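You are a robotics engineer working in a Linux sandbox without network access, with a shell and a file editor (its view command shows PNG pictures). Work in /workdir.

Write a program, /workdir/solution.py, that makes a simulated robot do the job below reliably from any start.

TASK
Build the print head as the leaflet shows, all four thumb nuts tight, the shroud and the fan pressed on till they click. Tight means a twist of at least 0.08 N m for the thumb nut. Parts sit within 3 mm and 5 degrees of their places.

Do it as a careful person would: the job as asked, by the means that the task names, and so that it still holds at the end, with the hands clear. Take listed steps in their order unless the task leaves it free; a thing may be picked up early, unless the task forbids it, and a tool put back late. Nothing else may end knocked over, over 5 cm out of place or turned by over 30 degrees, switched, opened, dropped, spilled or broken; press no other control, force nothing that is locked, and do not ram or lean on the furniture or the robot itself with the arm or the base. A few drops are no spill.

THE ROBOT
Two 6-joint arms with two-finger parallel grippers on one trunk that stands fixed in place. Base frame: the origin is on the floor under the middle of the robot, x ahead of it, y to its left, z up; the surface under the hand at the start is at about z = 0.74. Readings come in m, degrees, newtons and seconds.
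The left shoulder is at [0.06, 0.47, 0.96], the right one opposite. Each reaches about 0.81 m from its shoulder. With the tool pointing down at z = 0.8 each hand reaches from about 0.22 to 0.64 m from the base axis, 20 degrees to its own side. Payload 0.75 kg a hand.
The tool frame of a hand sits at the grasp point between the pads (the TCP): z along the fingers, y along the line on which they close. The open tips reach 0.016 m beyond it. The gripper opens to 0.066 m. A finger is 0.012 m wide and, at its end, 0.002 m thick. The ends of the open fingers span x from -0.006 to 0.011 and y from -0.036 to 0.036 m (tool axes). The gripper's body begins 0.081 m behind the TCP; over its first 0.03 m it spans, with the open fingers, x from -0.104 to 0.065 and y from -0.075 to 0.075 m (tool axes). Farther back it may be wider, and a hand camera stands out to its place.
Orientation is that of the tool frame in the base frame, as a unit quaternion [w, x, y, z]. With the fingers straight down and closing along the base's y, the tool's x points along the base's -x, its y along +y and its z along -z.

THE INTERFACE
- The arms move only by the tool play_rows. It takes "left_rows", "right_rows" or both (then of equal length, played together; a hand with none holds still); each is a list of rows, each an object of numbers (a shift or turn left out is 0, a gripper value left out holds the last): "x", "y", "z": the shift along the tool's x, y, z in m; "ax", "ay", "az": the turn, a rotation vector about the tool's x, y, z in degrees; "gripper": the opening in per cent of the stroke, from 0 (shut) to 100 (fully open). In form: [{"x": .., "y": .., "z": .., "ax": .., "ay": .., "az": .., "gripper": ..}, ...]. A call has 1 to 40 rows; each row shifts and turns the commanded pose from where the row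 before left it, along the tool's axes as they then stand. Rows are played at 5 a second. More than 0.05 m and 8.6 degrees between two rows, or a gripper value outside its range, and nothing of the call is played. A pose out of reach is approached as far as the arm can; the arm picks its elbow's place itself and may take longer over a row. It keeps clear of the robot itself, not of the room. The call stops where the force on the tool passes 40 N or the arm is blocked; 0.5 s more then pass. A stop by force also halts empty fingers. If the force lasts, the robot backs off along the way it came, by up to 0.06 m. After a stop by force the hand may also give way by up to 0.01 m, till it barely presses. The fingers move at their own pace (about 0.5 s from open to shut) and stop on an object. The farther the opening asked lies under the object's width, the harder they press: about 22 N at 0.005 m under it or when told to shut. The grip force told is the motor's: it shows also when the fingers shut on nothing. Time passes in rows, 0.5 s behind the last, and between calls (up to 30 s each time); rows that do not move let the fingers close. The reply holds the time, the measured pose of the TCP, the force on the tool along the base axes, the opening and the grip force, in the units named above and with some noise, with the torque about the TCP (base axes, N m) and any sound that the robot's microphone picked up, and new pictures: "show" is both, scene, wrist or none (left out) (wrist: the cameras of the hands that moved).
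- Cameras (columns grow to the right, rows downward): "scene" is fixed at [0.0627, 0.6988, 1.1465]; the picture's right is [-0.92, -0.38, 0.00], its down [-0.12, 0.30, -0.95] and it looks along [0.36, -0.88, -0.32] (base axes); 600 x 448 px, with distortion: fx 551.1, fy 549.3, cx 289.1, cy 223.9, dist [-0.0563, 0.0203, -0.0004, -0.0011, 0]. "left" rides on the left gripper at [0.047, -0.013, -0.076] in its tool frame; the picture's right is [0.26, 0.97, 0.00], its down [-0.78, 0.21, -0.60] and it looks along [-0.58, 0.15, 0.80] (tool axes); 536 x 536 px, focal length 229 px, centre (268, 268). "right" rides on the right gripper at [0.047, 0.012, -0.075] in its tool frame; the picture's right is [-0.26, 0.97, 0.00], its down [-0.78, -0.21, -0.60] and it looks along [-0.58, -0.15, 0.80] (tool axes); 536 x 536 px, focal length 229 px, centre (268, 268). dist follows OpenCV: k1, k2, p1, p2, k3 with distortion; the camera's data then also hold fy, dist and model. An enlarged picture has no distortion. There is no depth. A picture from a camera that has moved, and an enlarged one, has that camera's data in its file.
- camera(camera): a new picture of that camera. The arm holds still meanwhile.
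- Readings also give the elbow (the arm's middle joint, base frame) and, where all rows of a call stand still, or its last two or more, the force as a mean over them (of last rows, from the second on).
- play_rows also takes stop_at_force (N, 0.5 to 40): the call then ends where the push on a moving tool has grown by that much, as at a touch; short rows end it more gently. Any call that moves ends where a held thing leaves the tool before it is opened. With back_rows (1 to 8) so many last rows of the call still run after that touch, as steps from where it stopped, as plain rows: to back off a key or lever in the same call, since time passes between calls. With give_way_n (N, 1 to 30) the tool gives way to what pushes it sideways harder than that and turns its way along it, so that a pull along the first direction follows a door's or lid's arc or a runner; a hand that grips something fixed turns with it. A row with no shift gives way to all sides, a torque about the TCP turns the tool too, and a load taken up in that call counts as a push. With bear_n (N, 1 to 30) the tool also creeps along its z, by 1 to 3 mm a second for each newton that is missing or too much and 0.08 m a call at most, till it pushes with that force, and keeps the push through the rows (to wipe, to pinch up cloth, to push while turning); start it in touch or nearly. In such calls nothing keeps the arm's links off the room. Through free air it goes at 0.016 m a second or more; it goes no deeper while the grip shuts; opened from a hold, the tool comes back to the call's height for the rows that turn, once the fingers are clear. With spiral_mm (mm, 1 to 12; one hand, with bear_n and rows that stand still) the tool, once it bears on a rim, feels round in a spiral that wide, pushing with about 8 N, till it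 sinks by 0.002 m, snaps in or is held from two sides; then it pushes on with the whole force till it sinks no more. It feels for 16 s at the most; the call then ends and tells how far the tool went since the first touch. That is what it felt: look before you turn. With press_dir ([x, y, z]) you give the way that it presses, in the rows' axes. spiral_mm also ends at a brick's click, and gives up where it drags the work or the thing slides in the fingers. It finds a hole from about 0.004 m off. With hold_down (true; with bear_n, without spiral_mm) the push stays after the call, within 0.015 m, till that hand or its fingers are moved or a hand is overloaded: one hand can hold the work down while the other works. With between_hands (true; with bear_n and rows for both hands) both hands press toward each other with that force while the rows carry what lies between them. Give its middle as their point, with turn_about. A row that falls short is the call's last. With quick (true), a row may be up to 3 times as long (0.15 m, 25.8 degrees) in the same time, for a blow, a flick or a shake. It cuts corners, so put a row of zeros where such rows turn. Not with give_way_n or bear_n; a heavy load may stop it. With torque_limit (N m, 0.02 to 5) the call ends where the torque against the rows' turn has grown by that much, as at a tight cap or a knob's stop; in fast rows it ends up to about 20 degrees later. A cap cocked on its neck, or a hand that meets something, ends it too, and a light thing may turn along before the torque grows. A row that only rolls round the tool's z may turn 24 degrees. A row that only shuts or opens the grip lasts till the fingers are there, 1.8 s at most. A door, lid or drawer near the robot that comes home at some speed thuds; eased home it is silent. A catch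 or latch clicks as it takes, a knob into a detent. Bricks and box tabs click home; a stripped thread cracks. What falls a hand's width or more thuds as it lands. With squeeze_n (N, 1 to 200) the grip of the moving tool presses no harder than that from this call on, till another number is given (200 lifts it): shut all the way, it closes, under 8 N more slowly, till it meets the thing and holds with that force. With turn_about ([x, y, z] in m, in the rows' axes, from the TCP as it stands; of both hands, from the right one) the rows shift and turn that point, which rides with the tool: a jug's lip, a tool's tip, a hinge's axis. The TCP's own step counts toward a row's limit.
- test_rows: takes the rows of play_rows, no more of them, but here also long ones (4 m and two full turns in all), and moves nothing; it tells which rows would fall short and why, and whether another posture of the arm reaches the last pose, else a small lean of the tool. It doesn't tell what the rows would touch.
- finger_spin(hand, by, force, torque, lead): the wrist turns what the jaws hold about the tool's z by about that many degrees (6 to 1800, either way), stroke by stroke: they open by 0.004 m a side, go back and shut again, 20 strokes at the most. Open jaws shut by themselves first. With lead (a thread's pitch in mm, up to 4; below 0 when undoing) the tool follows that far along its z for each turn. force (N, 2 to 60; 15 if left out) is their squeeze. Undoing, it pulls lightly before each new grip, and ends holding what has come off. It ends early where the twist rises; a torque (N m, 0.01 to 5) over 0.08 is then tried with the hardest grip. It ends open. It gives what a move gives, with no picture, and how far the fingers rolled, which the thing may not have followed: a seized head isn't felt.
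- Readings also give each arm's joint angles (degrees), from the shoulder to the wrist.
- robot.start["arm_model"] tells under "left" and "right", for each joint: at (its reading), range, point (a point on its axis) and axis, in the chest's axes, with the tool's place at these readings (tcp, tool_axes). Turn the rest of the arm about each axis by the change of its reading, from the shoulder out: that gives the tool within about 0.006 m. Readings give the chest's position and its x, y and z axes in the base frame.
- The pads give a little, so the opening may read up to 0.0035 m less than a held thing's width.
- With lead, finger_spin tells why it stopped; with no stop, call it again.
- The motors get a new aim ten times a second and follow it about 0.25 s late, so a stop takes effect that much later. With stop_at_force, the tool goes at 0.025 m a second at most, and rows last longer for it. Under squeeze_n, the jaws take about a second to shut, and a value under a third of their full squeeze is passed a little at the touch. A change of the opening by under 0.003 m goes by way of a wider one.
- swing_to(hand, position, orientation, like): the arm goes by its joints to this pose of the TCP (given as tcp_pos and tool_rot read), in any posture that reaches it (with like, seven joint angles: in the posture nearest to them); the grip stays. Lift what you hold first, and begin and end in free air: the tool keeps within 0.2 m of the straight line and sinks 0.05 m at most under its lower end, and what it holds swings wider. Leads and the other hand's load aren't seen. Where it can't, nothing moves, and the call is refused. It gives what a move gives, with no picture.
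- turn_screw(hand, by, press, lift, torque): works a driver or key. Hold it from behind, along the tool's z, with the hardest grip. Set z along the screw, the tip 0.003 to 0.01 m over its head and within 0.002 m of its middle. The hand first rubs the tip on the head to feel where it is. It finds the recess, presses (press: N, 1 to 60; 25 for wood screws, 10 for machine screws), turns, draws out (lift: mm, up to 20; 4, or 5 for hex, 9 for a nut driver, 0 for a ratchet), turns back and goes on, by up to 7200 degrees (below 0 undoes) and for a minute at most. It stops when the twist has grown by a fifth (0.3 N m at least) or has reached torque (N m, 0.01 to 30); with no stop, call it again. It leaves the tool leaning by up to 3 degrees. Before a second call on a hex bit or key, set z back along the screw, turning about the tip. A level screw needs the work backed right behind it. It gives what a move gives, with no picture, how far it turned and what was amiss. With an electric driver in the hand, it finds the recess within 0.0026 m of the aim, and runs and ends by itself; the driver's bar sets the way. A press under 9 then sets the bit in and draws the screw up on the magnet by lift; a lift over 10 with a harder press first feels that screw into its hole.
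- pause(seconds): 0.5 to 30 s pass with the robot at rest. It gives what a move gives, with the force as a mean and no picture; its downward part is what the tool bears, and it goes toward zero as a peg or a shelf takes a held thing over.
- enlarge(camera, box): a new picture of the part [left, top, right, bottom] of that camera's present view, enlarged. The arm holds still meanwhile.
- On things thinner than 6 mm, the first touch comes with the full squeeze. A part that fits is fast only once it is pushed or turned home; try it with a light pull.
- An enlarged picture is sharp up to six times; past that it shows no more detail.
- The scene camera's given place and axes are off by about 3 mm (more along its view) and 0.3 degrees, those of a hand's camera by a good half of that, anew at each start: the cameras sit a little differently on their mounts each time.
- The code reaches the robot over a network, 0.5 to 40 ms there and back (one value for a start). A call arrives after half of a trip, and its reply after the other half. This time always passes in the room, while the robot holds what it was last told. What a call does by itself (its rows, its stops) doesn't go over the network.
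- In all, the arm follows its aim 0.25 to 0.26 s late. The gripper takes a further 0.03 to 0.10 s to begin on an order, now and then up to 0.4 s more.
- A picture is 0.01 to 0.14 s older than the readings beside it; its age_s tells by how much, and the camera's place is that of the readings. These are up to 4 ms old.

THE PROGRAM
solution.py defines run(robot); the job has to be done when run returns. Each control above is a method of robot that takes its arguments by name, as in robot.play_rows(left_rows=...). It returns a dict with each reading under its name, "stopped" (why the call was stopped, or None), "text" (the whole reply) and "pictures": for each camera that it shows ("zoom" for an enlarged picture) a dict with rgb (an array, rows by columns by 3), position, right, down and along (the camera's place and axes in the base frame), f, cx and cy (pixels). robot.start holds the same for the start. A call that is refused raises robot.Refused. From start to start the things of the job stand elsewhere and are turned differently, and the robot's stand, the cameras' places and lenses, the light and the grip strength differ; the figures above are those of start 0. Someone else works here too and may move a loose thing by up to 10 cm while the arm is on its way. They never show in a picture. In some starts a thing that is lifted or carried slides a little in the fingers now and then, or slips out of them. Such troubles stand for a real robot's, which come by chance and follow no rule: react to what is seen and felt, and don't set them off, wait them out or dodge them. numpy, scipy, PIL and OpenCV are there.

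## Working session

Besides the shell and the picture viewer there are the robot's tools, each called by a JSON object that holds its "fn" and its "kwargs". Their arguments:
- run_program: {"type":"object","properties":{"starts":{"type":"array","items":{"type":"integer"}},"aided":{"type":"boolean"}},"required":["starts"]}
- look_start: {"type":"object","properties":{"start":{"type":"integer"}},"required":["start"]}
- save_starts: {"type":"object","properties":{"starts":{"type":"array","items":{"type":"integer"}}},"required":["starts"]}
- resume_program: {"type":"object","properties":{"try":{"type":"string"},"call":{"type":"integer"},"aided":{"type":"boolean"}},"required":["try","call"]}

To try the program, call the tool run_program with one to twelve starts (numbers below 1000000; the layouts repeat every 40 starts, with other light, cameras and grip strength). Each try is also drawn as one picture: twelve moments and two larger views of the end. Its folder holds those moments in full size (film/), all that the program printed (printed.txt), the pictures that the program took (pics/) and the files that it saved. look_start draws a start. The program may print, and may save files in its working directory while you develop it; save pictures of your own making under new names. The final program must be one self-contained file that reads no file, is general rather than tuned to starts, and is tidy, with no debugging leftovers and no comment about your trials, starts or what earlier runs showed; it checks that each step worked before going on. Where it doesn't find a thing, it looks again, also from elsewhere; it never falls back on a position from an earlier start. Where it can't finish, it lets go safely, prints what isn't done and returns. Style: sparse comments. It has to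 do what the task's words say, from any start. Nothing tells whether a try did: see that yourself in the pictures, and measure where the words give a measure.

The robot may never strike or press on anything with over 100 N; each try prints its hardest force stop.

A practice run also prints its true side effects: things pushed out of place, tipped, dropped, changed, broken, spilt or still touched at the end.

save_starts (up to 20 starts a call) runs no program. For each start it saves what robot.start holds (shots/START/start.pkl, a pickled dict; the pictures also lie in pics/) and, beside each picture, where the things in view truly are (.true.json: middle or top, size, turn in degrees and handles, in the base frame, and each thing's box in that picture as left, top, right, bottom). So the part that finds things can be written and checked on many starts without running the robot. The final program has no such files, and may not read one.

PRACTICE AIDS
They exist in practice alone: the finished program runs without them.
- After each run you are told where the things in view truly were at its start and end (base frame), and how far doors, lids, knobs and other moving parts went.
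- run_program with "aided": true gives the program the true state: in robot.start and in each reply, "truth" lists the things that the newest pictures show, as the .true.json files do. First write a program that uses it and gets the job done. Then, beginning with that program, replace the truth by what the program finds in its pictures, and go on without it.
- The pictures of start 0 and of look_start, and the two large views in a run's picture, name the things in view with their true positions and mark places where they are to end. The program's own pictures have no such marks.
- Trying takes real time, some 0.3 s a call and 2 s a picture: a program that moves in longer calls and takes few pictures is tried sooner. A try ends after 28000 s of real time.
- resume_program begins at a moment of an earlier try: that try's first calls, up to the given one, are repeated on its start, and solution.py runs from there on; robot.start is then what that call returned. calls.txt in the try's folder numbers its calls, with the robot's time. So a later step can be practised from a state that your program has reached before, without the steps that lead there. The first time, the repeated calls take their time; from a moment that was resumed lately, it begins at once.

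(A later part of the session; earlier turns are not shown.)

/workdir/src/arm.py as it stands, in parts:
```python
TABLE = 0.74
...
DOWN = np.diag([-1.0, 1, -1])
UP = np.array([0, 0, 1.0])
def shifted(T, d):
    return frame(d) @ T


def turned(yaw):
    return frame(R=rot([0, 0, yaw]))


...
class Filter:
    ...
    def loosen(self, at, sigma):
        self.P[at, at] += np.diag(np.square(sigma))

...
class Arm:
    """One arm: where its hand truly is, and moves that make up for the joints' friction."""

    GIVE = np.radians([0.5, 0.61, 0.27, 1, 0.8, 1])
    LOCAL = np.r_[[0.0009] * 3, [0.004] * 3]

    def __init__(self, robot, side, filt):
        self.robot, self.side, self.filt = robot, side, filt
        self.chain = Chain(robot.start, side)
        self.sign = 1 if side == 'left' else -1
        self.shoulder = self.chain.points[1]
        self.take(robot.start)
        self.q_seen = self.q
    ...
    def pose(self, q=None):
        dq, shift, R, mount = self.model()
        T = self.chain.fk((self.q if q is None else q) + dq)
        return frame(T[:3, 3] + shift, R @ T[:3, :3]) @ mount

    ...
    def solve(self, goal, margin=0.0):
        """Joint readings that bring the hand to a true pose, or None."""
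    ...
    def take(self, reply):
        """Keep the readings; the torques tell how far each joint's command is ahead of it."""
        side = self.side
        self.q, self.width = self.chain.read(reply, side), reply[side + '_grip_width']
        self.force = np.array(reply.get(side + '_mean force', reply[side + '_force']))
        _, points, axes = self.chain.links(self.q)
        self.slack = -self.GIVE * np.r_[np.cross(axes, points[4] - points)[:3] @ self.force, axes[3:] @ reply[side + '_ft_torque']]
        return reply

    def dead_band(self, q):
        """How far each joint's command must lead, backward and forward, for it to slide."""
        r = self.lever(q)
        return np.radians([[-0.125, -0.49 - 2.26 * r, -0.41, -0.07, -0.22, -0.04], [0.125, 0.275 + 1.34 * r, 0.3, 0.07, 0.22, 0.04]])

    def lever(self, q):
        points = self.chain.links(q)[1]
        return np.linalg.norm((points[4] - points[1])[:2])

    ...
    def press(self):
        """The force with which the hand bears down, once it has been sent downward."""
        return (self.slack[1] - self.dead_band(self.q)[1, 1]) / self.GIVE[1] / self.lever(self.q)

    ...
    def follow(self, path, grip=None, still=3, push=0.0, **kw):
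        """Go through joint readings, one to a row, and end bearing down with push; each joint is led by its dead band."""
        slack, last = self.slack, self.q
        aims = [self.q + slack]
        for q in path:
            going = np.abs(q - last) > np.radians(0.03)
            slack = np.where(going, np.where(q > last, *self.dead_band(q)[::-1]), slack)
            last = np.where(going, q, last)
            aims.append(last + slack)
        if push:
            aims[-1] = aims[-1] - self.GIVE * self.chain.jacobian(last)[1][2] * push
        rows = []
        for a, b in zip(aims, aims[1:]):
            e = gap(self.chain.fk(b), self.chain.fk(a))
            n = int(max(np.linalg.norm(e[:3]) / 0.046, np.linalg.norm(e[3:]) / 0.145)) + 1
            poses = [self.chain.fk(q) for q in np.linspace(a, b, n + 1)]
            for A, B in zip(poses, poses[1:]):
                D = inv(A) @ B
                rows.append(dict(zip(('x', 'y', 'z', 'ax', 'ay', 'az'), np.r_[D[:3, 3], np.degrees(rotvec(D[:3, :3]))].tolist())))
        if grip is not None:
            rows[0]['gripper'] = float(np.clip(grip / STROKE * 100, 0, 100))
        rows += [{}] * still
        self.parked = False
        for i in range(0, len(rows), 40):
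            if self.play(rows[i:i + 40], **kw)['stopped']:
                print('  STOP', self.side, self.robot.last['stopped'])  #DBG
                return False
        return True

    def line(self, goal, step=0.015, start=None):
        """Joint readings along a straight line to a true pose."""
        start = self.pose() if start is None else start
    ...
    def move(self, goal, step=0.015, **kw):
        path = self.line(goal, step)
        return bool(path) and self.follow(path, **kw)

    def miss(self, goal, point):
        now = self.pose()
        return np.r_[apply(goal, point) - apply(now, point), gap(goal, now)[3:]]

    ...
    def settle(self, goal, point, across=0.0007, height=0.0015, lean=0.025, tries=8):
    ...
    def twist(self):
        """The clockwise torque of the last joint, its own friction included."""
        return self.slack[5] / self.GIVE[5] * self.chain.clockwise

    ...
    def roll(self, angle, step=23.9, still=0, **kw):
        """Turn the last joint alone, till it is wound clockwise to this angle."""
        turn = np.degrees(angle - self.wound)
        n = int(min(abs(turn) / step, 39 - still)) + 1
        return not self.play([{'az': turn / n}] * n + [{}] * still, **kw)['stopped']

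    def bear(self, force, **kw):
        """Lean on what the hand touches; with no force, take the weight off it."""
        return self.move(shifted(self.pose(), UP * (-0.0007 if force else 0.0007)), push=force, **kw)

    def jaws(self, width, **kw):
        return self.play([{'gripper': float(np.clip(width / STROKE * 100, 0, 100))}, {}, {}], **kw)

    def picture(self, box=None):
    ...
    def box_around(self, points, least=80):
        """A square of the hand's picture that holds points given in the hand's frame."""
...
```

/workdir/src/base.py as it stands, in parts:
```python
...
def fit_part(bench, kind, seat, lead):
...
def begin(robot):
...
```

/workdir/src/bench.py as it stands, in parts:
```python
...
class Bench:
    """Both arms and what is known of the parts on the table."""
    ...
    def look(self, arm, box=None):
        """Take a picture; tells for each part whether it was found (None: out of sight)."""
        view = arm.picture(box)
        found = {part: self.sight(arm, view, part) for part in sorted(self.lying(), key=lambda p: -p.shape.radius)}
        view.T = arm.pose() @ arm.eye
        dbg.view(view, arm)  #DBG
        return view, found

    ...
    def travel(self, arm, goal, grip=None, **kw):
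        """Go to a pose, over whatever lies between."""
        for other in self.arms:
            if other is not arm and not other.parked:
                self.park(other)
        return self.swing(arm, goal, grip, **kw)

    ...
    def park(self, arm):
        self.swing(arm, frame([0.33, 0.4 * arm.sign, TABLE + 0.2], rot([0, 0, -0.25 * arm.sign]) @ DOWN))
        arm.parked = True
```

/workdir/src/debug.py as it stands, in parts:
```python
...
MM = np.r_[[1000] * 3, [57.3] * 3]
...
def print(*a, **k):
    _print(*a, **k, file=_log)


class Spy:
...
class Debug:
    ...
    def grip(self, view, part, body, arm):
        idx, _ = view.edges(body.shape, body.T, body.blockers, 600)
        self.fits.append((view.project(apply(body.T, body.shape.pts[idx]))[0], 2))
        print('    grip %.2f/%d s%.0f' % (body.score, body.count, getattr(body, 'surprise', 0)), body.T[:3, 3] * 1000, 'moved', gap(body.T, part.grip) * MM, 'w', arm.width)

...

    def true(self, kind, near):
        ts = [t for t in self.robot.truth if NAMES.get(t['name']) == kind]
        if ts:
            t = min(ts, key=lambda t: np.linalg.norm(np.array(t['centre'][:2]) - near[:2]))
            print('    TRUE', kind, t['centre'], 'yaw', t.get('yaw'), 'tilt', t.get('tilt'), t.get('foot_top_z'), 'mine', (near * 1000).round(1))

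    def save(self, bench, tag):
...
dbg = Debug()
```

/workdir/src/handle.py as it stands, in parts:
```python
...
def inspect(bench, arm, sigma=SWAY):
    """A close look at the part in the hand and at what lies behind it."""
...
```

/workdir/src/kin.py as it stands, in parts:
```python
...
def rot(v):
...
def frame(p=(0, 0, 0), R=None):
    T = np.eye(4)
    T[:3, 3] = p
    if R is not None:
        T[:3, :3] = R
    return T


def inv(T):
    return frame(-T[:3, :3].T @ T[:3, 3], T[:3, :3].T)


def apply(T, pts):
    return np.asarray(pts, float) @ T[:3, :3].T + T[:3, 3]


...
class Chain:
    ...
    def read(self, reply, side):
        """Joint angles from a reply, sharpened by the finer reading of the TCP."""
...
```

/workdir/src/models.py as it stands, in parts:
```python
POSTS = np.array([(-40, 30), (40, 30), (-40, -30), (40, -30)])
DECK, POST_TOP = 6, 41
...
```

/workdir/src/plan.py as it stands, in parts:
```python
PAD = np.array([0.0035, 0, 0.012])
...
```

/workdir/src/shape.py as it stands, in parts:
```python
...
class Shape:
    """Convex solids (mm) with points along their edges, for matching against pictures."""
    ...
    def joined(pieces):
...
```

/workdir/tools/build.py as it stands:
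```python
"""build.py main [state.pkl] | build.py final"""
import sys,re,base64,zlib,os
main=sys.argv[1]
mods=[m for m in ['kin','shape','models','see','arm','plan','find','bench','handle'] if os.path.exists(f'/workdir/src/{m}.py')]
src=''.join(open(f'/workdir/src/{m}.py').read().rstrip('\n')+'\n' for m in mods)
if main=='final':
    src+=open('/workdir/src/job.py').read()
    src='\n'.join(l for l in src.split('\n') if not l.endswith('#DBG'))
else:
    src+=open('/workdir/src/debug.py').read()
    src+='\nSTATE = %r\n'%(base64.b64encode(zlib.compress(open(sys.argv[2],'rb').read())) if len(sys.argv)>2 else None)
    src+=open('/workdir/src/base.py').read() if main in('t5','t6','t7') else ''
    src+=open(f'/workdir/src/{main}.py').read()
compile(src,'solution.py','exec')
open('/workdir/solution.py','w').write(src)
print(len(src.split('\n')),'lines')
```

```bash
cd /workdir; cut -c1-120 runs/018*/log.txt
```

```text
lever 0.41047783042270863 dead band [[-0.12 -1.42 -0.41 -0.07 -0.22 -0.04]
 [ 0.12  0.83  0.3   0.07  0.22  0.04]]
cmd -4.0 z 772.3 [0.52 0.2  3.59] press 0.3 slack [ 0.07  0.89  0.23  0.07 -0.19  0.06] [ 59.13  30.31 106.     0.11  43
cmd -8.0 z 767.2 [0.94 1.23 3.02] press -0.3 slack [ 0.04  0.75  0.26  0.08 -0.21  0.07] [ 59.15  30.93 106.19   0.14  4
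cmd -12.0 z 764.1 [ 0.17 -0.68  3.47] press 0.2 slack [ 0.1   0.87  0.16  0.07 -0.2   0.04] [ 59.18  31.36 106.21   0.13
cmd -14.0 z 762.6 [0.84 0.68 3.46] press 0.2 slack [ 0.08  0.86  0.25  0.09 -0.22  0.07] [ 59.18  31.57 106.22   0.14  4
cmd -16.0 z 760.2 [0.34 0.24 3.44] press 0.1 slack [ 0.03  0.86  0.21  0.04 -0.19  0.02] [ 59.18  31.89 106.25   0.11  4
cmd -18.0 z 758.7 [0.51 0.01 3.43] press 0.1 slack [ 0.09  0.86  0.2   0.06 -0.18  0.07] [ 59.22  32.07 106.3    0.13  4
cmd -20.0 z 756.5 [-1.06 -1.83  3.68] press 0.4 slack [ 0.01  0.91  0.07  0.08 -0.21  0.07] [ 59.19  32.39 106.29   0.13
cmd -22.0 z 754.3 [-0.46 -2.31  6.33] press 3.0 slack [ 0.16  1.57  0.2  -0.02 -0.17 -0.01] [ 59.2   32.7  106.28   0.13
cmd -24.0 z 754.3 [-1.4  -4.15 11.16] press 7.8 slack [ 0.19  2.77  0.33  0.02 -0.19  0.02] [ 59.2   32.7  106.27   0.13
cmd -26.0 z 754.3 [-2.81 -6.97 17.78] press 14.4 slack [ 0.24  4.41  0.49  0.04 -0.36  0.09] [ 59.19  32.69 106.3    0.1
cmd -28.0 z 754.3 [-3.86 -8.27 21.17] press 17.7 slack [ 0.19  5.25  0.57  0.01 -0.36 -0.  ] [ 59.19  32.69 106.3    0.1
cmd -30.0 z 754.3 [-4.21 -7.64 26.01] press 22.6 slack [ 0.06  6.46  0.85  0.03 -0.57  0.05] [ 59.19  32.69 106.3    0.1
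cmd -32.0 z 754.3 [ -5.82 -10.7   32.  ] press 28.5 slack [ 0.1   7.94  0.96  0.02 -0.72  0.06] [ 59.18  32.68 106.33   
cmd -34.0 z 754.6 [ -7.07 -14.13  35.46] press 31.9 slack [ 0.22  8.8   0.93 -0.04  0.22 -0.  ] [ 59.44  32.68 106.23  -
cmd -36.0 z 754.5 [-0.99 -0.42  1.3 ] press -2.0 slack [-0.13  0.32  0.02 -0.09 -0.12 -0.07] [ 59.28  32.68 106.27  -0.0
cmd -36.0 z 754.4 [-0.62 -0.26  1.83] press -1.5 slack [-0.08  0.45  0.06 -0.07 -0.08 -0.03] [ 59.27  32.69 106.28  -0.0
cmd -36.0 z 754.4 [-0.44 -0.47  2.4 ] press -0.9 slack [-0.03  0.6   0.09 -0.05 -0.09 -0.04] [ 59.26  32.69 106.27  -0.0
cmd -40.0 z 754.4 [-2.09 -2.41  8.25] press 4.9 slack [-0.12  2.05  0.25 -0.01 -0.3   0.02] [ 59.26  32.69 106.27  -0.09
cmd -44.0 z 754.3 [-4.66 -6.03 18.05] press 14.6 slack [-0.19  4.48  0.5  -0.01 -0.44  0.01] [ 59.26  32.69 106.28  -0.0
cmd -48.0 z 754.3 [-6.92 -9.95 26.6 ] press 23.1 slack [-0.18  6.59  0.68  0.01 -0.57  0.03] [ 59.26  32.69 106.31  -0.0
cmd -52.0 z 754.3 [ -7.63 -11.78  36.38] press 32.9 slack [-0.11  9.02  1.08 -0.04  0.07 -0.02] [ 59.29  32.68 106.33  -
cmd -48.0 z 754.6 [ 0.44  0.35 -2.79] press -6.1 slack [ 0.04 -0.69 -0.12  0.04  0.12  0.01] [ 59.33  32.63 106.32  -0.1
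cmd -44.0 z 754.8 [ 1.49  2.65 -4.54] press -7.8 slack [-0.01 -1.12 -0.06  0.07  0.19  0.04] [ 59.33  32.61 106.33  -0.1
cmd -40.0 z 757.5 [ 1.92  4.55 -5.98] press -9.2 slack [-0.14 -1.48 -0.02  0.03  0.18  0.01] [ 59.28  32.23 106.32  -0.0
cmd -36.0 z 761.2 [ 2.1   4.05 -6.05] press -9.4 slack [-0.05 -1.51 -0.05  0.03  0.21  0.01] [ 59.29  31.74 106.28  -0.0
cmd -32.0 z 765.2 [ 2.42  4.8  -6.16] press -9.5 slack [-0.08 -1.55 -0.02  0.07  0.2   0.05] [ 59.27  31.14 106.34  -0.0
cmd -28.0 z 768.8 [ 1.88  3.85 -6.17] press -9.6 slack [-0.07 -1.56 -0.09  0.03  0.21  0.02] [ 59.28  30.64 106.34  -0.0
cmd -24.0 z 772.7 [ 1.2   3.38 -5.76] press -9.2 slack [-0.14 -1.46 -0.12  0.03  0.21 -0.  ] [ 59.25  30.1  106.33  -0.0
cmd -20.0 z 775.9 [ 1.29  1.8  -5.71] press -9.1 slack [ 0.04 -1.45 -0.19  0.03  0.2   0.02] [ 59.26  29.67 106.29  -0.0
cmd -16.0 z 779.7 [ 0.68  1.13 -5.87] press -9.2 slack [ 0.   -1.48 -0.26  0.01  0.19 -0.02] [ 59.26  29.14 106.28  -0.0
cmd -12.0 z 784.5 [ 0.05  0.83 -5.9 ] press -9.2 slack [-0.08 -1.48 -0.3   0.05  0.2   0.04] [ 59.27  28.51 106.21  -0.0
cmd -8.0 z 787.8 [ 0.52  0.96 -5.82] press -9.2 slack [-0.01 -1.47 -0.28  0.02  0.24 -0.01] [ 59.25  28.06 106.19  -0.06
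cmd -4.0 z 791.8 [-0.06  0.59 -6.34] press -9.7 slack [-0.07 -1.59 -0.35  0.03  0.19 -0.  ] [ 59.24  27.53 106.13  -0.05
cmd -0.0 z 796.4 [ 0.1   0.03 -5.6 ] press -8.9 slack [ 0.01 -1.4  -0.33  0.05  0.19  0.05] [ 59.24  26.9  106.09  -0.04
cmd 4.0 z 800.6 [ 0.19  0.22 -5.84] press -9.2 slack [ 0.01 -1.46 -0.33  0.01  0.2  -0.  ] [ 59.27  26.35 106.03  -0.01 
lever 0.2944637727606735 dead band [[-0.12 -1.16 -0.41 -0.07 -0.22 -0.04]
 [ 0.12  0.67  0.3   0.07  0.22  0.04]]
cmd -4.0 z 773.1 [1.2  0.06 4.28] press 0.5 slack [ 0.1   0.76  0.25  0.04 -0.19  0.05] [ 35.42  16.39 133.02   0.02  30
cmd -8.0 z 768.9 [1.25 0.93 4.44] press 0.7 slack [-0.    0.79  0.29  0.03 -0.21  0.04] [ 35.4   17.14 133.14   0.01  29
cmd -12.0 z 764.4 [-0.35  0.13  4.08] press 0.4 slack [-0.05  0.73  0.14  0.04 -0.23  0.03] [ 35.43  18.   133.19   0.01
cmd -14.0 z 762.0 [0.64 1.19 4.17] press 0.4 slack [-0.09  0.75  0.25  0.02 -0.24  0.03] [ 35.41  18.45 133.23   0.01  2
cmd -16.0 z 760.8 [1.16 0.81 4.03] press 0.3 slack [ 0.    0.72  0.25  0.03 -0.2   0.04] [ 35.39  18.63 133.32   0.    2
cmd -18.0 z 758.4 [ 0.87 -0.42  4.48] press 0.7 slack [ 0.12  0.8   0.2   0.06 -0.24  0.08] [ 35.41  19.09 133.37   0.01
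cmd -20.0 z 755.8 [ 0.47 -0.5   4.63] press 0.9 slack [ 0.1   0.83  0.18  0.05 -0.22  0.04] [ 35.42  19.58 133.36   0.  
cmd -22.0 z 755.3 [-1.73 -2.58 10.04] press 6.3 slack [ 0.16  1.79  0.16  0.02 -0.18 -0.01] [ 35.43  19.69 133.36   0.01
cmd -24.0 z 755.2 [-2.6  -3.76 17.53] press 13.7 slack [ 0.23  3.12  0.33  0.   -0.33 -0.02] [ 35.39  19.7  133.38  -0.0
cmd -26.0 z 755.2 [-5.57 -6.27 28.06] press 24.2 slack [ 0.28  4.99  0.44  0.04 -0.52 -0.01] [ 35.38  19.69 133.4   -0.0
cmd -28.0 z 755.1 [-6.2  -4.22 37.25] press 33.4 slack [-0.02  6.63  0.82  0.06 -0.65  0.03] [ 35.36  19.69 133.43  -0.0
cmd -30.0 z 755.3 [-7.51 -5.9  39.97] press 36.1 slack [ 0.06  7.1   0.78 -0.04 -0.03 -0.03] [ 35.52  19.64 133.49  -0.3
cmd -32.0 z 755.2 [-1.24 -0.29 11.17] press 7.4 slack [-0.07  1.99  0.32 -0.06 -0.4  -0.08] [ 35.52  19.63 133.52  -0.4 
cmd -34.0 z 755.2 [-2.97 -1.   16.78] press 13.0 slack [-0.13  2.98  0.4  -0.07 -0.43 -0.08] [ 35.51  19.63 133.52  -0.4
cmd -36.0 z 755.2 [-4.82 -3.61 23.72] press 19.9 slack [ 0.02  4.21  0.43 -0.04 -0.55 -0.05] [ 35.53  19.62 133.55  -0.5
cmd -36.0 z 755.2 [-5.12 -3.86 25.28] press 21.4 slack [ 0.02  4.49  0.46 -0.04 -0.54 -0.06] [ 35.55  19.6  133.58  -0.5
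cmd -36.0 z 755.2 [-5.24 -4.27 25.02] press 21.2 slack [ 0.06  4.44  0.43 -0.   -0.52 -0.02] [ 35.54  19.6  133.61  -0.5
cmd -40.0 z 755.2 [-9.28 -8.31 36.45] press 32.5 slack [0.2  6.45 0.44 0.05 0.1  0.03] [ 35.58  19.59 133.62  -0.52  26.
cmd -44.0 z 755.3 [-2.88 -2.58 12.51] press 8.7 slack [ 0.06  2.22  0.18 -0.03 -0.32 -0.03] [ 35.57  19.58 133.61  -0.52
cmd -48.0 z 755.2 [-9.66 -7.47 28.7 ] press 24.7 slack [ 0.07  5.07  0.17 -0.   -0.48 -0.03] [ 35.56  19.59 133.61  -0.6
cmd -52.0 z 755.3 [-12.75 -10.11  38.43] press 34.4 slack [0.12 6.79 0.23 0.06 0.11 0.06] [ 35.57  19.57 133.64  -0.5   
cmd -48.0 z 755.7 [ 0.79  0.18 -4.94] press -8.7 slack [ 0.05 -0.88 -0.13 -0.04  0.21 -0.06] [ 35.61  19.49 133.64  -0.5
cmd -44.0 z 756.9 [ 2.15  1.98 -6.95] press -10.7 slack [-0.05 -1.23 -0.05 -0.06  0.22 -0.07] [ 35.61  19.27 133.6   -0.
cmd -40.0 z 761.3 [ 1.9   2.01 -7.04] press -10.8 slack [-0.08 -1.26 -0.07 -0.05  0.22 -0.05] [ 35.6   18.39 133.62  -0.
cmd -36.0 z 765.1 [ 1.16  0.88 -7.11] press -10.9 slack [-0.01 -1.27 -0.17 -0.01  0.22 -0.01] [ 35.59  17.66 133.6   -0.
cmd -32.0 z 769.3 [ 2.42  2.41 -6.86] press -10.7 slack [-0.08 -1.24 -0.04 -0.06  0.21 -0.04] [ 35.6   16.81 133.63  -0.
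cmd -28.0 z 773.0 [ 2.33  1.3  -6.81] press -10.7 slack [ 0.04 -1.23 -0.09 -0.01  0.22 -0.01] [ 35.62  16.1  133.61  -0.
cmd -24.0 z 777.1 [ 1.66  0.96 -6.67] press -10.5 slack [ 0.03 -1.21 -0.15 -0.03  0.24 -0.02] [ 35.61  15.29 133.61  -0.
cmd -20.0 z 780.6 [ 1.84  1.87 -6.75] press -10.7 slack [-0.07 -1.23 -0.11 -0.03  0.21  0.01] [ 35.63  14.61 133.59  -0.
cmd -16.0 z 784.9 [ 1.43  0.37 -6.64] press -10.5 slack [ 0.08 -1.2  -0.2  -0.03  0.21 -0.04] [ 35.63  13.8  133.55  -0.
cmd -12.0 z 789.0 [ 1.46  1.78 -6.78] press -10.7 slack [-0.09 -1.24 -0.15 -0.01  0.22 -0.  ] [ 35.6   12.98 133.57  -0.
cmd -8.0 z 792.8 [-0.89 -0.3  -7.1 ] press -10.7 slack [-0.04 -1.24 -0.38 -0.    0.21 -0.  ] [ 35.58  12.36 133.34  -0.4
cmd -4.0 z 796.8 [-0.31 -0.16 -6.81] press -10.5 slack [-0.01 -1.2  -0.34  0.02  0.22  0.01] [ 35.62  11.62 133.25  -0.4
cmd -0.0 z 800.9 [-0.17 -0.05 -6.96] press -10.7 slack [-0.01 -1.23 -0.34 -0.02  0.21 -0.02] [ 35.6   10.85 133.19  -0.4
cmd 4.0 z 804.5 [-0.02 -0.17 -6.91] press -10.6 slack [ 0.02 -1.22 -0.34 -0.01  0.21 -0.01] [ 35.59  10.21 133.08  -0.43
```

```bash
cd /workdir; python3 - <<'E'
s=open('/workdir/src/arm.py').read()
s=s.replace('''        self.slack = -self.GIVE * np.r_[np.cross(axes, points[4] - points)[:3] @ self.force, axes[3:] @ reply[side + '_ft_torque']]
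''','''        self.torques = -np.r_[np.cross(axes, points[4] - points)[:3] @ self.force, axes[3:] @ reply[side + '_ft_torque']]
        soft = np.clip(self.GIVE * self.torques, *self.dead_band(self.q) * 1.15)
        self.slack = soft + (self.GIVE * self.torques - soft) * self.LOADED
''').replace('''    LOCAL = np''','''    LOADED = 0.22
    LOCAL = np''').replace("return (self.slack[1] - self.dead_band(self.q)[1, 1]) / self.GIVE[1] / self.lever(self.q)","return (self.torques[1] - self.dead_band(self.q)[1, 1] / self.GIVE[1]) / self.lever(self.q)")
s=s.replace("aims[-1] - self.GIVE * self.chain","aims[-1] - self.GIVE * self.LOADED * self.chain").replace("self.slack[5] / self.GIVE[5] * self.chain.clockwise","self.torques[5] * self.chain.clockwise")
open('/workdir/src/arm.py','w').write(s)
E
cat > src/t5.py <<'E'
def tr(bench, at):
    for t in dbg.robot.truth:
        if t['name'] == 'carriage plate' or t['name'] == 'thumb nut' and np.linalg.norm(np.array(t['centre'][:2]) - at[:2]) < 0.02:
            print('     T', t['name'], t['centre'], t['yaw'], t['tilt'], {k: v for k, v in t.items() if k not in ('name', 'centre', 'size', 'yaw', 'tilt')})


def nut(bench, post, press, top):
    plate = bench.plate
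    arm, part, grasp, seat = fit_part(bench, 'nut', frame(np.r_[POSTS[post], DECK + 27] / 1000), 0)
    lead = 0.008
    END, up, total = np.radians(160), 0.006, 0

    def goal(height=0.0):
        return shifted(plate.T @ seat, UP * height) @ inv(part.grip)

    T = goal(lead + 0.014)
    q = arm.solve(T)
    seat = seat @ turned(q[5] * arm.chain.clockwise + END)
    bench.travel(arm, goal(lead + 0.014))
    print('wound', np.degrees(arm.wound))
    bench.look(arm)
    inspect(bench, arm)
    arm.settle(goal(lead + 0.0035), part.grip[:3, 3], across=0.0012, height=0.002)
    bench.look(arm)
    arm.settle(goal(lead + 0.003), part.grip[:3, 3], across=0.0006, height=0.0022)
    arm.move(goal(lead - 0.004), 0.003)
    print('    in', arm.miss(goal(), part.grip[:3, 3]) * MM, 'press %.1f' % arm.press, arm.force)
    bench.parts.remove(part)
    arm.held = None
    for stroke in range(14):
        q0 = arm.wound
        free = arm.roll(END, 23.9 if up > 0.0018 else 10, torque_limit=0.07, **({'bear_n': press} if stroke % 2 else {}))
        total += arm.wound - q0
        up = max(0.006 - 0.0008 * total / 2 / np.pi, 0)
        print('  stroke', stroke, 'rolled %.0f total %.2f' % (np.degrees(arm.wound - q0), total / 2 / np.pi), 'twist %.3f' % arm.twist, 'press %.1f' % arm.press, 'w', arm.width,
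              arm.robot.last['stopped'], 'z %.1f' % (arm.pose()[2, 3] * 1000), 'clock', dbg.clock)
        if not free:
            bench.filt.loosen(plate.at, [0.003, 0.003, 0.08])
            bench.look(arm)
            tr(bench, (plate.T @ seat)[:3, 3])
            dbg.save(bench, 'seat')
        if not free and up < 0.002:
            arm.bear(10)
            for i in range(14):
                arm.roll(arm.wound + np.radians(4), still=2)
                print('    tighten q %.1f twist %.3f press %.1f' % (np.degrees(arm.wound), arm.twist, arm.press), arm.width, 'z %.1f' % (arm.pose()[2, 3] * 1000), arm.robot.last['stopped'])
                if i % 3 == 2 or arm.twist > top:
                    bench.filt.loosen(plate.at, [0.002, 0.002, 0.08])
                    bench.look(arm)
                    tr(bench, (plate.T @ seat)[:3, 3])
                if arm.twist > top:
                    break
            arm.bear(0, still=0)
        arm.jaws(0.028)
        plate.shape = Shape.joined(bench.pieces + [(part.shape, shifted(seat, UP * up))])
        arm.move(shifted(arm.pose(), UP * 0.011), still=0)
        if not free and up < 0.002:
            break
        arm.roll(-END)
        bench.filt.loosen(plate.at, [0.002, 0.002, 0.05])
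        bench.look(arm)
        tr(bench, (plate.T @ seat)[:3, 3])
        x = arm.pose()[:3, 0]
        hold = lambda: frame(apply(plate.T @ seat, [0, 0, up + 0.0195]), rot([0, 0, np.arctan2(-x[1], -x[0])]) @ DOWN)
        arm.move(hold())
        arm.settle(hold(), [0, 0, 0.014], across=0.0008, height=0.0015, lean=0.015, tries=4)
        print('    off', arm.miss(hold(), [0, 0, 0.014]) * MM)
        arm.jaws(0)
        if arm.width < 0.015:
            print('EMPTY')
            return
        arm.bear(press, still=0)
        print('    press %.1f' % arm.press)
    bench.pieces.append((part.shape, seat))
    plate.shape = Shape.joined(bench.pieces)
    bench.filt.loosen(plate.at, [0.002, 0.002, 0.05])
    arm.move(shifted(arm.pose(), UP * 0.02))
    bench.look(arm)
    view = arm.picture(arm.box_around(apply(inv(arm.pose()) @ plate.T @ seat, part.shape.corners), 90))
    dbg.view(view, arm)
    tr(bench, (plate.T @ seat)[:3, 3])
    dbg.save(bench, 'nut')


def run(robot):
    bench = begin(robot)
    for arm in bench.arms:
        arm.take(robot.start)
    plate = bench.plate
    bench.pieces = [(s, shifted(T, UP * 0.0003 * (i > 0))) for i, (s, T) in enumerate(bench.pieces)]
    plate.shape = Shape.joined(bench.pieces)
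    bench.filt.loosen(plate.at, [0.003, 0.003, 0.03])
    bench.look(bench.arms[0])
    nut(bench, 1, 5, 0.25)
E
python3 tools/build.py t5 runs/015_start0/state_317_mount.pkl
```

```text
1552 lines
```

{"fn": "resume_program", "kwargs": {"try": "015_start0", "call": 317, "aided": true}}

```text
start 0: the program ran to its end; ended at 676 s after 146 calls; force stops 0; side effects: none; picture: runs/019_start0/film.png
truly, at the start (base frame, m): carriage plate middle [0.445, -0.043, 0.76], turned -86.0 degrees; round spacer middle [0.537, -0.117, 0.744], turned 172.0 degrees; carriage wheel middle [0.318, -0.034, 0.745], turned -101.0 degrees; round spacer middle [0.305, 0.084, 0.744], turned -10.0 degrees; carriage wheel middle [0.33, 0.032, 0.745], turned 40.0 degrees; hex spacer middle [0.445, 0.201, 0.744], turned -169.0 degrees; carriage wheel middle [0.573, -0.312, 0.745], turned 93.0 degrees; hex spacer middle [0.364, -0.03, 0.744], turned -70.0 degrees; carriage wheel middle [0.499, -0.299, 0.745], turned 24.0 degrees; hot end mount middle [0.551, 0.09, 0.753], turned -101.0 degrees; hot end middle [0.369, 0.099, 0.751], turned -56.0 degrees; thumb nut middle [0.571, -0.043, 0.745], turned 142.0 degrees; thumb nut middle [0.605, -0.195, 0.745], turned 30.0 degrees; thumb nut middle [0.362, -0.221, 0.745], turned 172.0 degrees; thumb nut middle [0.414, -0.201, 0.745], turned -3.0 degrees; fan shroud middle [0.499, -0.192, 0.755], turned 91.0 degrees
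truly, at the end (base frame, m): carriage plate middle [0.276, -0.075, 0.76], turned 2.0 degrees; round spacer middle [0.315, -0.044, 0.75], turned -148.0 degrees; carriage wheel middle [0.315, -0.044, 0.76], turned -148.0 degrees; round spacer middle [0.234, -0.047, 0.75], turned 169.0 degrees; carriage wheel middle [0.234, -0.047, 0.76], turned -117.0 degrees; carriage wheel middle [0.316, -0.104, 0.76], turned -14.0 degrees; carriage wheel middle [0.237, -0.107, 0.76], turned -163.0 degrees; hot end mount middle [0.275, -0.075, 0.778], turned 2.0 degrees; hot end middle [0.369, 0.099, 0.751], turned -56.0 degrees; thumb nut middle [0.571, -0.043, 0.745], turned 142.0 degrees; thumb nut middle [0.605, -0.195, 0.745], turned 30.0 degrees; thumb nut middle [0.314, -0.044, 0.779], turned 93.0 degrees; thumb nut middle [0.414, -0.201, 0.745], turned -3.0 degrees; fan shroud middle [0.499, -0.192, 0.755], turned 91.0 degrees; hot end fan middle [0.302, -0.193, 0.745], turned 73.0 degrees; guide post middle [0.455, 0.379, 0.776], turned -90.0 degrees
```

```bash
cd /workdir; grep -v -E 'settle|pic ' runs/019*/log.txt | cut -c1-220
```

```text
== nut [ 0.36 -0.22] right cost 2.2 tilt 0 plan 0.3 s
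    TRUE nut [0.362, -0.221, 0.745] yaw 172.0 tilt 0 [0.74, 0.75] mine [ 362.5 -221.5  740. ]
    closed 0.0187 [ 0.05 -0.61 -1.37 -0.22 -0.39  0.08]
wound -158.80389895096064
    grip 0.85/60 s2 [ 1.1  -0.39 20.64] moved [-0.7  -0.34  0.78 -0.05 -0.38  0.14] w 0.0187
    in [ 0.8   0.73 -3.62  0.53 -0.3  -0.3 ] press 6.5 [ 0.87 -0.28  9.65]
  stroke 0 rolled 319 total 0.89 twist 0.058 press 4.6 w 0.0187 None z 796.3 clock 456.0
     T carriage plate [0.282, -0.016, 0.76] -87.0 0 {'foot_top_z': [0.74, 0.78]}
     T thumb nut [0.314, -0.054, 0.783] 34.0 0 {'foot_top_z': [0.778, 0.788]}
    off [ 0.06  0.48  1.25  0.22 -0.09 -0.17]
    press 2.7
  stroke 1 rolled 319 total 1.77 twist 0.006 press 3.8 w 0.0184 None z 795.8 clock 474.5
     T carriage plate [0.282, -0.014, 0.76] -86.0 0 {'foot_top_z': [0.74, 0.78]}
     T thumb nut [0.315, -0.052, 0.782] 74.0 0 {'foot_top_z': [0.777, 0.787]}
    off [-2.73 -2.02 -2.82 -0.36  0.6   0.17]
    press -2.3
  stroke 2 rolled 319 total 2.66 twist 0.028 press -2.3 w 0.0184 None z 799.9 clock 492.5
     T carriage plate [0.297, -0.007, 0.76] -101.0 0 {'foot_top_z': [0.74, 0.78]}
     T thumb nut [0.318, -0.052, 0.782] 116.0 0 {'foot_top_z': [0.777, 0.787]}
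    off [ 0.92  1.83  0.    0.84 -0.62  0.05]
    press 6.9
  stroke 3 rolled 318 total 3.54 twist 0.043 press 5.6 w 0.0184 None z 794.9 clock 511.6
     T carriage plate [0.296, -0.001, 0.76] -105.0 0 {'foot_top_z': [0.74, 0.78]}
     T thumb nut [0.315, -0.047, 0.781] 157.0 0 {'foot_top_z': [0.776, 0.786]}
    off [ 0.41 -0.15 -0.76 -0.19  0.21 -0.71]
    press 5.4
  stroke 4 rolled 319 total 4.43 twist 0.071 press 2.7 w 0.0184 None z 795.1 clock 525.4
     T carriage plate [0.304, 0.0, 0.76] -114.0 0 {'foot_top_z': [0.74, 0.78]}
     T thumb nut [0.316, -0.048, 0.78] -161.0 0 {'foot_top_z': [0.775, 0.785]}
    off [ 0.1  -0.03  0.59 -0.03  0.03 -0.27]
    press 6.6
  stroke 5 rolled 319 total 5.31 twist 0.077 press 9.4 w 0.018 None z 793.0 clock 539.9
     T carriage plate [0.306, 0.0, 0.76] -116.0 0 {'foot_top_z': [0.74, 0.78]}
     T thumb nut [0.315, -0.049, 0.78] -119.0 0 {'foot_top_z': [0.775, 0.785]}
    off [ 0.18  0.44  0.61 -0.04  0.05  0.28]
    press 4.8
  stroke 6 rolled 318 total 6.20 twist 0.066 press 1.4 w 0.018 None z 792.1 clock 565.1
     T carriage plate [0.349, -0.013, 0.76] -169.0 0 {'foot_top_z': [0.74, 0.78]}
     T thumb nut [0.315, -0.05, 0.779] -75.0 0 {'foot_top_z': [0.774, 0.784]}
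    off [ 0.01  0.06  0.34  0.28  0.06 -0.74]
    press 7.4
  stroke 7 rolled 319 total 7.08 twist 0.112 press 7.5 w 0.0184 None z 791.1 clock 586.6
     T carriage plate [0.308, 0.003, 0.76] -115.0 0 {'foot_top_z': [0.74, 0.78]}
     T thumb nut [0.318, -0.046, 0.779] -23.0 0 {'foot_top_z': [0.774, 0.784]}
    off [ 0.08 -0.4   1.32  0.33 -0.27 -0.13]
    press 6.4
  stroke 8 rolled 319 total 7.97 twist 0.097 press 6.1 w 0.0184 None z 790.7 clock 608.8
     T carriage plate [0.276, -0.016, 0.76] -71.0 0 {'foot_top_z': [0.74, 0.78]}
     T thumb nut [0.318, -0.044, 0.779] 21.0 0 {'foot_top_z': [0.774, 0.784]}
    off [-0.67  0.35 -0.64  0.19 -0.06 -0.77]
    press 5.6
  stroke 9 rolled 319 total 8.86 twist 0.065 press 2.5 w 0.0184 None z 792.0 clock 629.7
     T carriage plate [0.267, -0.054, 0.76] -25.0 0 {'foot_top_z': [0.74, 0.78]}
     T thumb nut [0.316, -0.044, 0.779] 66.0 0 {'foot_top_z': [0.774, 0.784]}
    off [ 0.41  1.23  3.32 -0.34  0.27 -0.16]
    press 5.0
  stroke 10 rolled 287 total 9.65 twist -0.044 press -2.4 w 0.018 stopped in row 30 (right hand): the torque grew by the amount asked; the commanded pose is now the measured one z 788.7 clock 657.1
     T carriage plate [0.308, -0.096, 0.76] 48.0 0 {'foot_top_z': [0.74, 0.78]}
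     T thumb nut [0.313, -0.046, 0.779] 139.0 0 {'foot_top_z': [0.774, 0.784]}
    tighten q 130.0 twist 0.124 press 7.0 0.018 z 788.6 None
    tighten q 133.9 twist 0.143 press 7.1 0.018 z 788.6 None
    tighten q 137.7 twist 0.179 press 7.8 0.018 z 788.7 None
     T carriage plate [0.301, -0.094, 0.76] 38.0 0 {'foot_top_z': [0.74, 0.78]}
     T thumb nut [0.314, -0.046, 0.779] 129.0 0 {'foot_top_z': [0.774, 0.784]}
    tighten q 141.9 twist 0.133 press 7.5 0.018 z 788.6 None
    tighten q 145.9 twist 0.109 press 6.1 0.018 z 788.6 None
    tighten q 149.7 twist 0.124 press 6.6 0.018 z 788.6 None
     T carriage plate [0.292, -0.09, 0.76] 26.0 0 {'foot_top_z': [0.74, 0.78]}
     T thumb nut [0.315, -0.046, 0.779] 117.0 0 {'foot_top_z': [0.774, 0.784]}
    tighten q 153.8 twist 0.133 press 6.9 0.018 z 788.7 None
    tighten q 157.7 twist 0.163 press 7.2 0.018 z 788.7 None
    tighten q 161.7 twist 0.143 press 7.0 0.018 z 788.7 None
     T carriage plate [0.285, -0.085, 0.76] 14.0 0 {'foot_top_z': [0.74, 0.78]}
     T thumb nut [0.316, -0.046, 0.779] 105.0 0 {'foot_top_z': [0.774, 0.784]}
    tighten q 165.8 twist 0.160 press 7.0 0.018 z 788.7 None
    tighten q 169.7 twist 0.142 press 6.8 0.018 z 788.7 None
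    tighten q 173.8 twist 0.144 press 6.8 0.018 z 788.7 None
     T carriage plate [0.278, -0.078, 0.76] 2.0 0 {'foot_top_z': [0.74, 0.78]}
     T thumb nut [0.317, -0.046, 0.779] 93.0 0 {'foot_top_z': [0.774, 0.784]}
    tighten q 174.8 twist 0.199 press 9.1 0.018 z 788.6 None
    tighten q 174.9 twist 0.163 press 6.2 0.018 z 788.4 None
     T carriage plate [0.276, -0.075, 0.76] 2.0 0 {'foot_top_z': [0.74, 0.78]}
     T thumb nut [0.314, -0.044, 0.779] 93.0 0 {'foot_top_z': [0.774, 0.784]}
```

```bash
cd /workdir; grep -E 'settle|off|stroke' runs/019*/log.txt | cut -c1-100 | head -70; sed -n 340,375p runs/019*/calls.txt | tr '\n' ';'
```

```text
    settle [ -3.     2.87 -27.55   0.76   0.14   0.14]
    settle [ 0.23 -2.34  0.86  0.13 -0.02 -0.05]
    settle [ 0.66  1.01  1.76  0.69 -0.11 -0.32]
    settle [ 2.05  0.61  2.54  0.16 -0.65  0.23]
    settle [-0.67 -1.14 -1.89 -0.1   0.67 -0.25]
    settle [-1.33 -0.24 -1.37 -0.19  0.08  0.09]
    settle [ 0.07 -0.78 -1.35 -0.32 -0.37  0.08]
    settle [ 1.27  3.59 -6.79  0.65 -0.23  0.41]
    settle [-1.05 -1.73 -1.07 -0.16  0.07  0.13]
    settle [-1.16 -2.01 -0.98 -0.23  0.09 -0.03]
    settle [ 0.   -0.44 -0.76  0.22 -0.18 -0.26]
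    settle [-0.13 -0.52 -1.27  0.2  -0.13 -0.27]
  stroke 0 rolled 319 total 0.89 twist 0.058 press 4.6 w 0.0187 None z 796.3 clock 456.0
    settle [-0.77 -1.16 -2.95 -0.33  0.53 -0.26]
    settle [-0.33 -0.93  1.3  -0.07  0.1  -0.26]
    settle [-0.83 -0.03  1.75  0.15 -0.32  0.11]
    settle [ 0.06  0.48  1.25  0.22 -0.09 -0.17]
    off [ 0.06  0.48  1.25  0.22 -0.09 -0.17]
  stroke 1 rolled 319 total 1.77 twist 0.006 press 3.8 w 0.0184 None z 795.8 clock 474.5
    settle [ 1.37  1.29  4.7   0.47 -0.04 -0.74]
    settle [-0.71 -2.45 -3.76 -0.61  0.18 -0.04]
    settle [ 1.32  1.03  1.44  0.13 -0.28 -0.07]
    settle [ 1.72  1.46  2.97  0.27 -0.39 -0.04]
    settle [-2.73 -2.02 -2.82 -0.36  0.6   0.17]
    off [-2.73 -2.02 -2.82 -0.36  0.6   0.17]
  stroke 2 rolled 319 total 2.66 twist 0.028 press -2.3 w 0.0184 None z 799.9 clock 492.5
    settle [-0.4  -0.57 -0.78 -0.12  0.32 -0.98]
    settle [ 0.43 -0.99 -0.13  0.11 -0.16 -0.5 ]
    settle [-1.   -0.63 -0.4   0.16 -0.19  0.15]
    settle [-0.85 -0.54 -0.3   0.15 -0.22  0.2 ]
    settle [ 0.92  1.83  0.    0.84 -0.62  0.05]
    off [ 0.92  1.83  0.    0.84 -0.62  0.05]
  stroke 3 rolled 318 total 3.54 twist 0.043 press 5.6 w 0.0184 None z 794.9 clock 511.6
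    settle [ 0.41 -0.15 -0.76 -0.19  0.21 -0.71]
    off [ 0.41 -0.15 -0.76 -0.19  0.21 -0.71]
  stroke 4 rolled 319 total 4.43 twist 0.071 press 2.7 w 0.0184 None z 795.1 clock 525.4
    settle [-0.58 -1.08  0.39 -0.32  0.2  -0.65]
    settle [ 0.1  -0.03  0.59 -0.03  0.03 -0.27]
    off [ 0.1  -0.03  0.59 -0.03  0.03 -0.27]
  stroke 5 rolled 319 total 5.31 twist 0.077 press 9.4 w 0.018 None z 793.0 clock 539.9
    settle [ 0.72  1.57  0.54  0.15 -0.05 -0.71]
    settle [ 0.95  2.    2.74  0.3  -0.17 -0.37]
    settle [-1.68 -3.33 -3.89 -0.5   0.24  0.13]
    settle [ 0.18  0.44  0.61 -0.04  0.05  0.28]
    off [ 0.18  0.44  0.61 -0.04  0.05  0.28]
  stroke 6 rolled 318 total 6.20 twist 0.066 press 1.4 w 0.018 None z 792.1 clock 565.1
    settle [ 0.01  0.06  0.34  0.28  0.06 -0.74]
    off [ 0.01  0.06  0.34  0.28  0.06 -0.74]
  stroke 7 rolled 319 total 7.08 twist 0.112 press 7.5 w 0.0184 None z 791.1 clock 586.6
    settle [-0.16 -0.3  -2.02 -0.32  0.23 -0.52]
    settle [ 0.62 -0.8   0.6  -0.13 -0.25 -0.29]
    settle [ 0.08 -0.4   1.32  0.33 -0.27 -0.13]
    off [ 0.08 -0.4   1.32  0.33 -0.27 -0.13]
  stroke 8 rolled 319 total 7.97 twist 0.097 press 6.1 w 0.0184 None z 790.7 clock 608.8
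    settle [-0.67  0.35 -0.64  0.19 -0.06 -0.77]
    off [-0.67  0.35 -0.64  0.19 -0.06 -0.77]
  stroke 9 rolled 319 total 8.86 twist 0.065 press 2.5 w 0.0184 None z 792.0 clock 629.7
    settle [ 0.84  0.71  3.32  0.19 -0.26 -0.16]
    settle [-1.11 -2.35 -3.78 -0.22  0.08 -0.16]
    settle [ 0.81  0.97  2.42  0.23 -0.1   0.19]
    settle [-0.24 -0.02 -2.25  0.09 -0.11  0.14]
    settle [ 0.41  1.23  3.32 -0.34  0.27 -0.16]
    off [ 0.41  1.23  3.32 -0.34  0.27 -0.16]
  stroke 10 rolled 287 total 9.65 twist -0.044 press -2.4 w 0.018 stopped in row 30 (right hand): th
340 457.7 s play_rows;341 458.4 s play_rows;342 461.7 s play_rows;343 461.7 s camera;344 463.2 s play_rows;345 464.5 s play_rows;346 465.8 s play_rows;347 467.1 s play_rows;348 468.4 s play_rows;349 469.2 s play_rows;350 474.5 s play_rows;351 476.5 s play_rows;352 477.2 s play_rows;353 480.5 s play_rows;354 480.5 s camera;355 481.9 s play_rows;356 483.2 s play_rows;357 484.5 s play_rows;358 485.8 s play_rows;359 487.1 s play_rows;360 488.4 s play_rows;361 489.1 s play_rows;362 492.5 s play_rows;363 494.2 s play_rows;364 494.9 s play_rows;365 498.2 s play_rows;366 498.2 s camera;367 499.8 s play_rows;368 501.1 s play_rows;369 502.4 s play_rows;370 503.8 s play_rows;371 505.1 s play_rows;372 506.4 s play_rows;373 507.1 s play_rows;374 511.6 s play_rows;375 512.9 s play_rows;
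```

```bash
cd /workdir; python3 - <<'E'
s=open('/workdir/src/arm.py').read()
s=s.replace('''        self.parked = False
        for i in range(0, len(rows), 40):''','''        self.parked, before = False, (self.q, self.torques)
        for i in range(0, len(rows), 40):''').replace('''                return False
        return True

    def line''','''                return False
        dbg.move(self, before, path, aims, still, push)  #DBG
        return True

    def line''')
open('/workdir/src/arm.py','w').write(s)
s=open('/workdir/src/debug.py').read()
s=s.replace('''    def true(self, kind, near):''','''    def move(self, arm, before, path, aims, still, push):
        with open('moves.pkl', 'ab') as f:
            pickle.dump(dict(side=arm.side, q0=before[0], t0=before[1], path=np.array(path), aims=np.array(aims), q1=arm.q, t1=arm.torques, still=still, push=push,
                             r=arm.lever(arm.q), held=arm.held and arm.held.kind), f)

    def true(self, kind, near):''')
open('/workdir/src/debug.py','w').write(s)
E
cat > src/t6.py <<'E'
def run(robot):
    robot = dbg.robot = Spy(robot)
    bench = Bench(robot)
    rng = np.random.default_rng(int(abs(robot.start['left_tcp_pos'][0]) * 1e4))
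    for arm in bench.arms:
        bench.park(arm)
    for arm in bench.arms:
        for p in ([0.27, 0.25], [0.30, 0.12], [0.32, 0.04], [0.3, -0.03], [0.5, 0.2]):
            T = frame([p[0], p[1] * arm.sign, TABLE + 0.09], rot([0, 0, rng.uniform(-2, 2)]) @ DOWN)
            bench.travel(arm, T)
            for k in range(14):
                d = rng.normal(size=3) * [0.003, 0.003, 0.004] * (1 + 2 * (k % 4 == 0))
                arm.move(shifted(T, d), still=(3, 3, 2)[k % 3])
                print(arm.side, arm.miss(shifted(T, d), PAD) * MM)
E
python3 tools/build.py t6
```

```text
1478 lines
```

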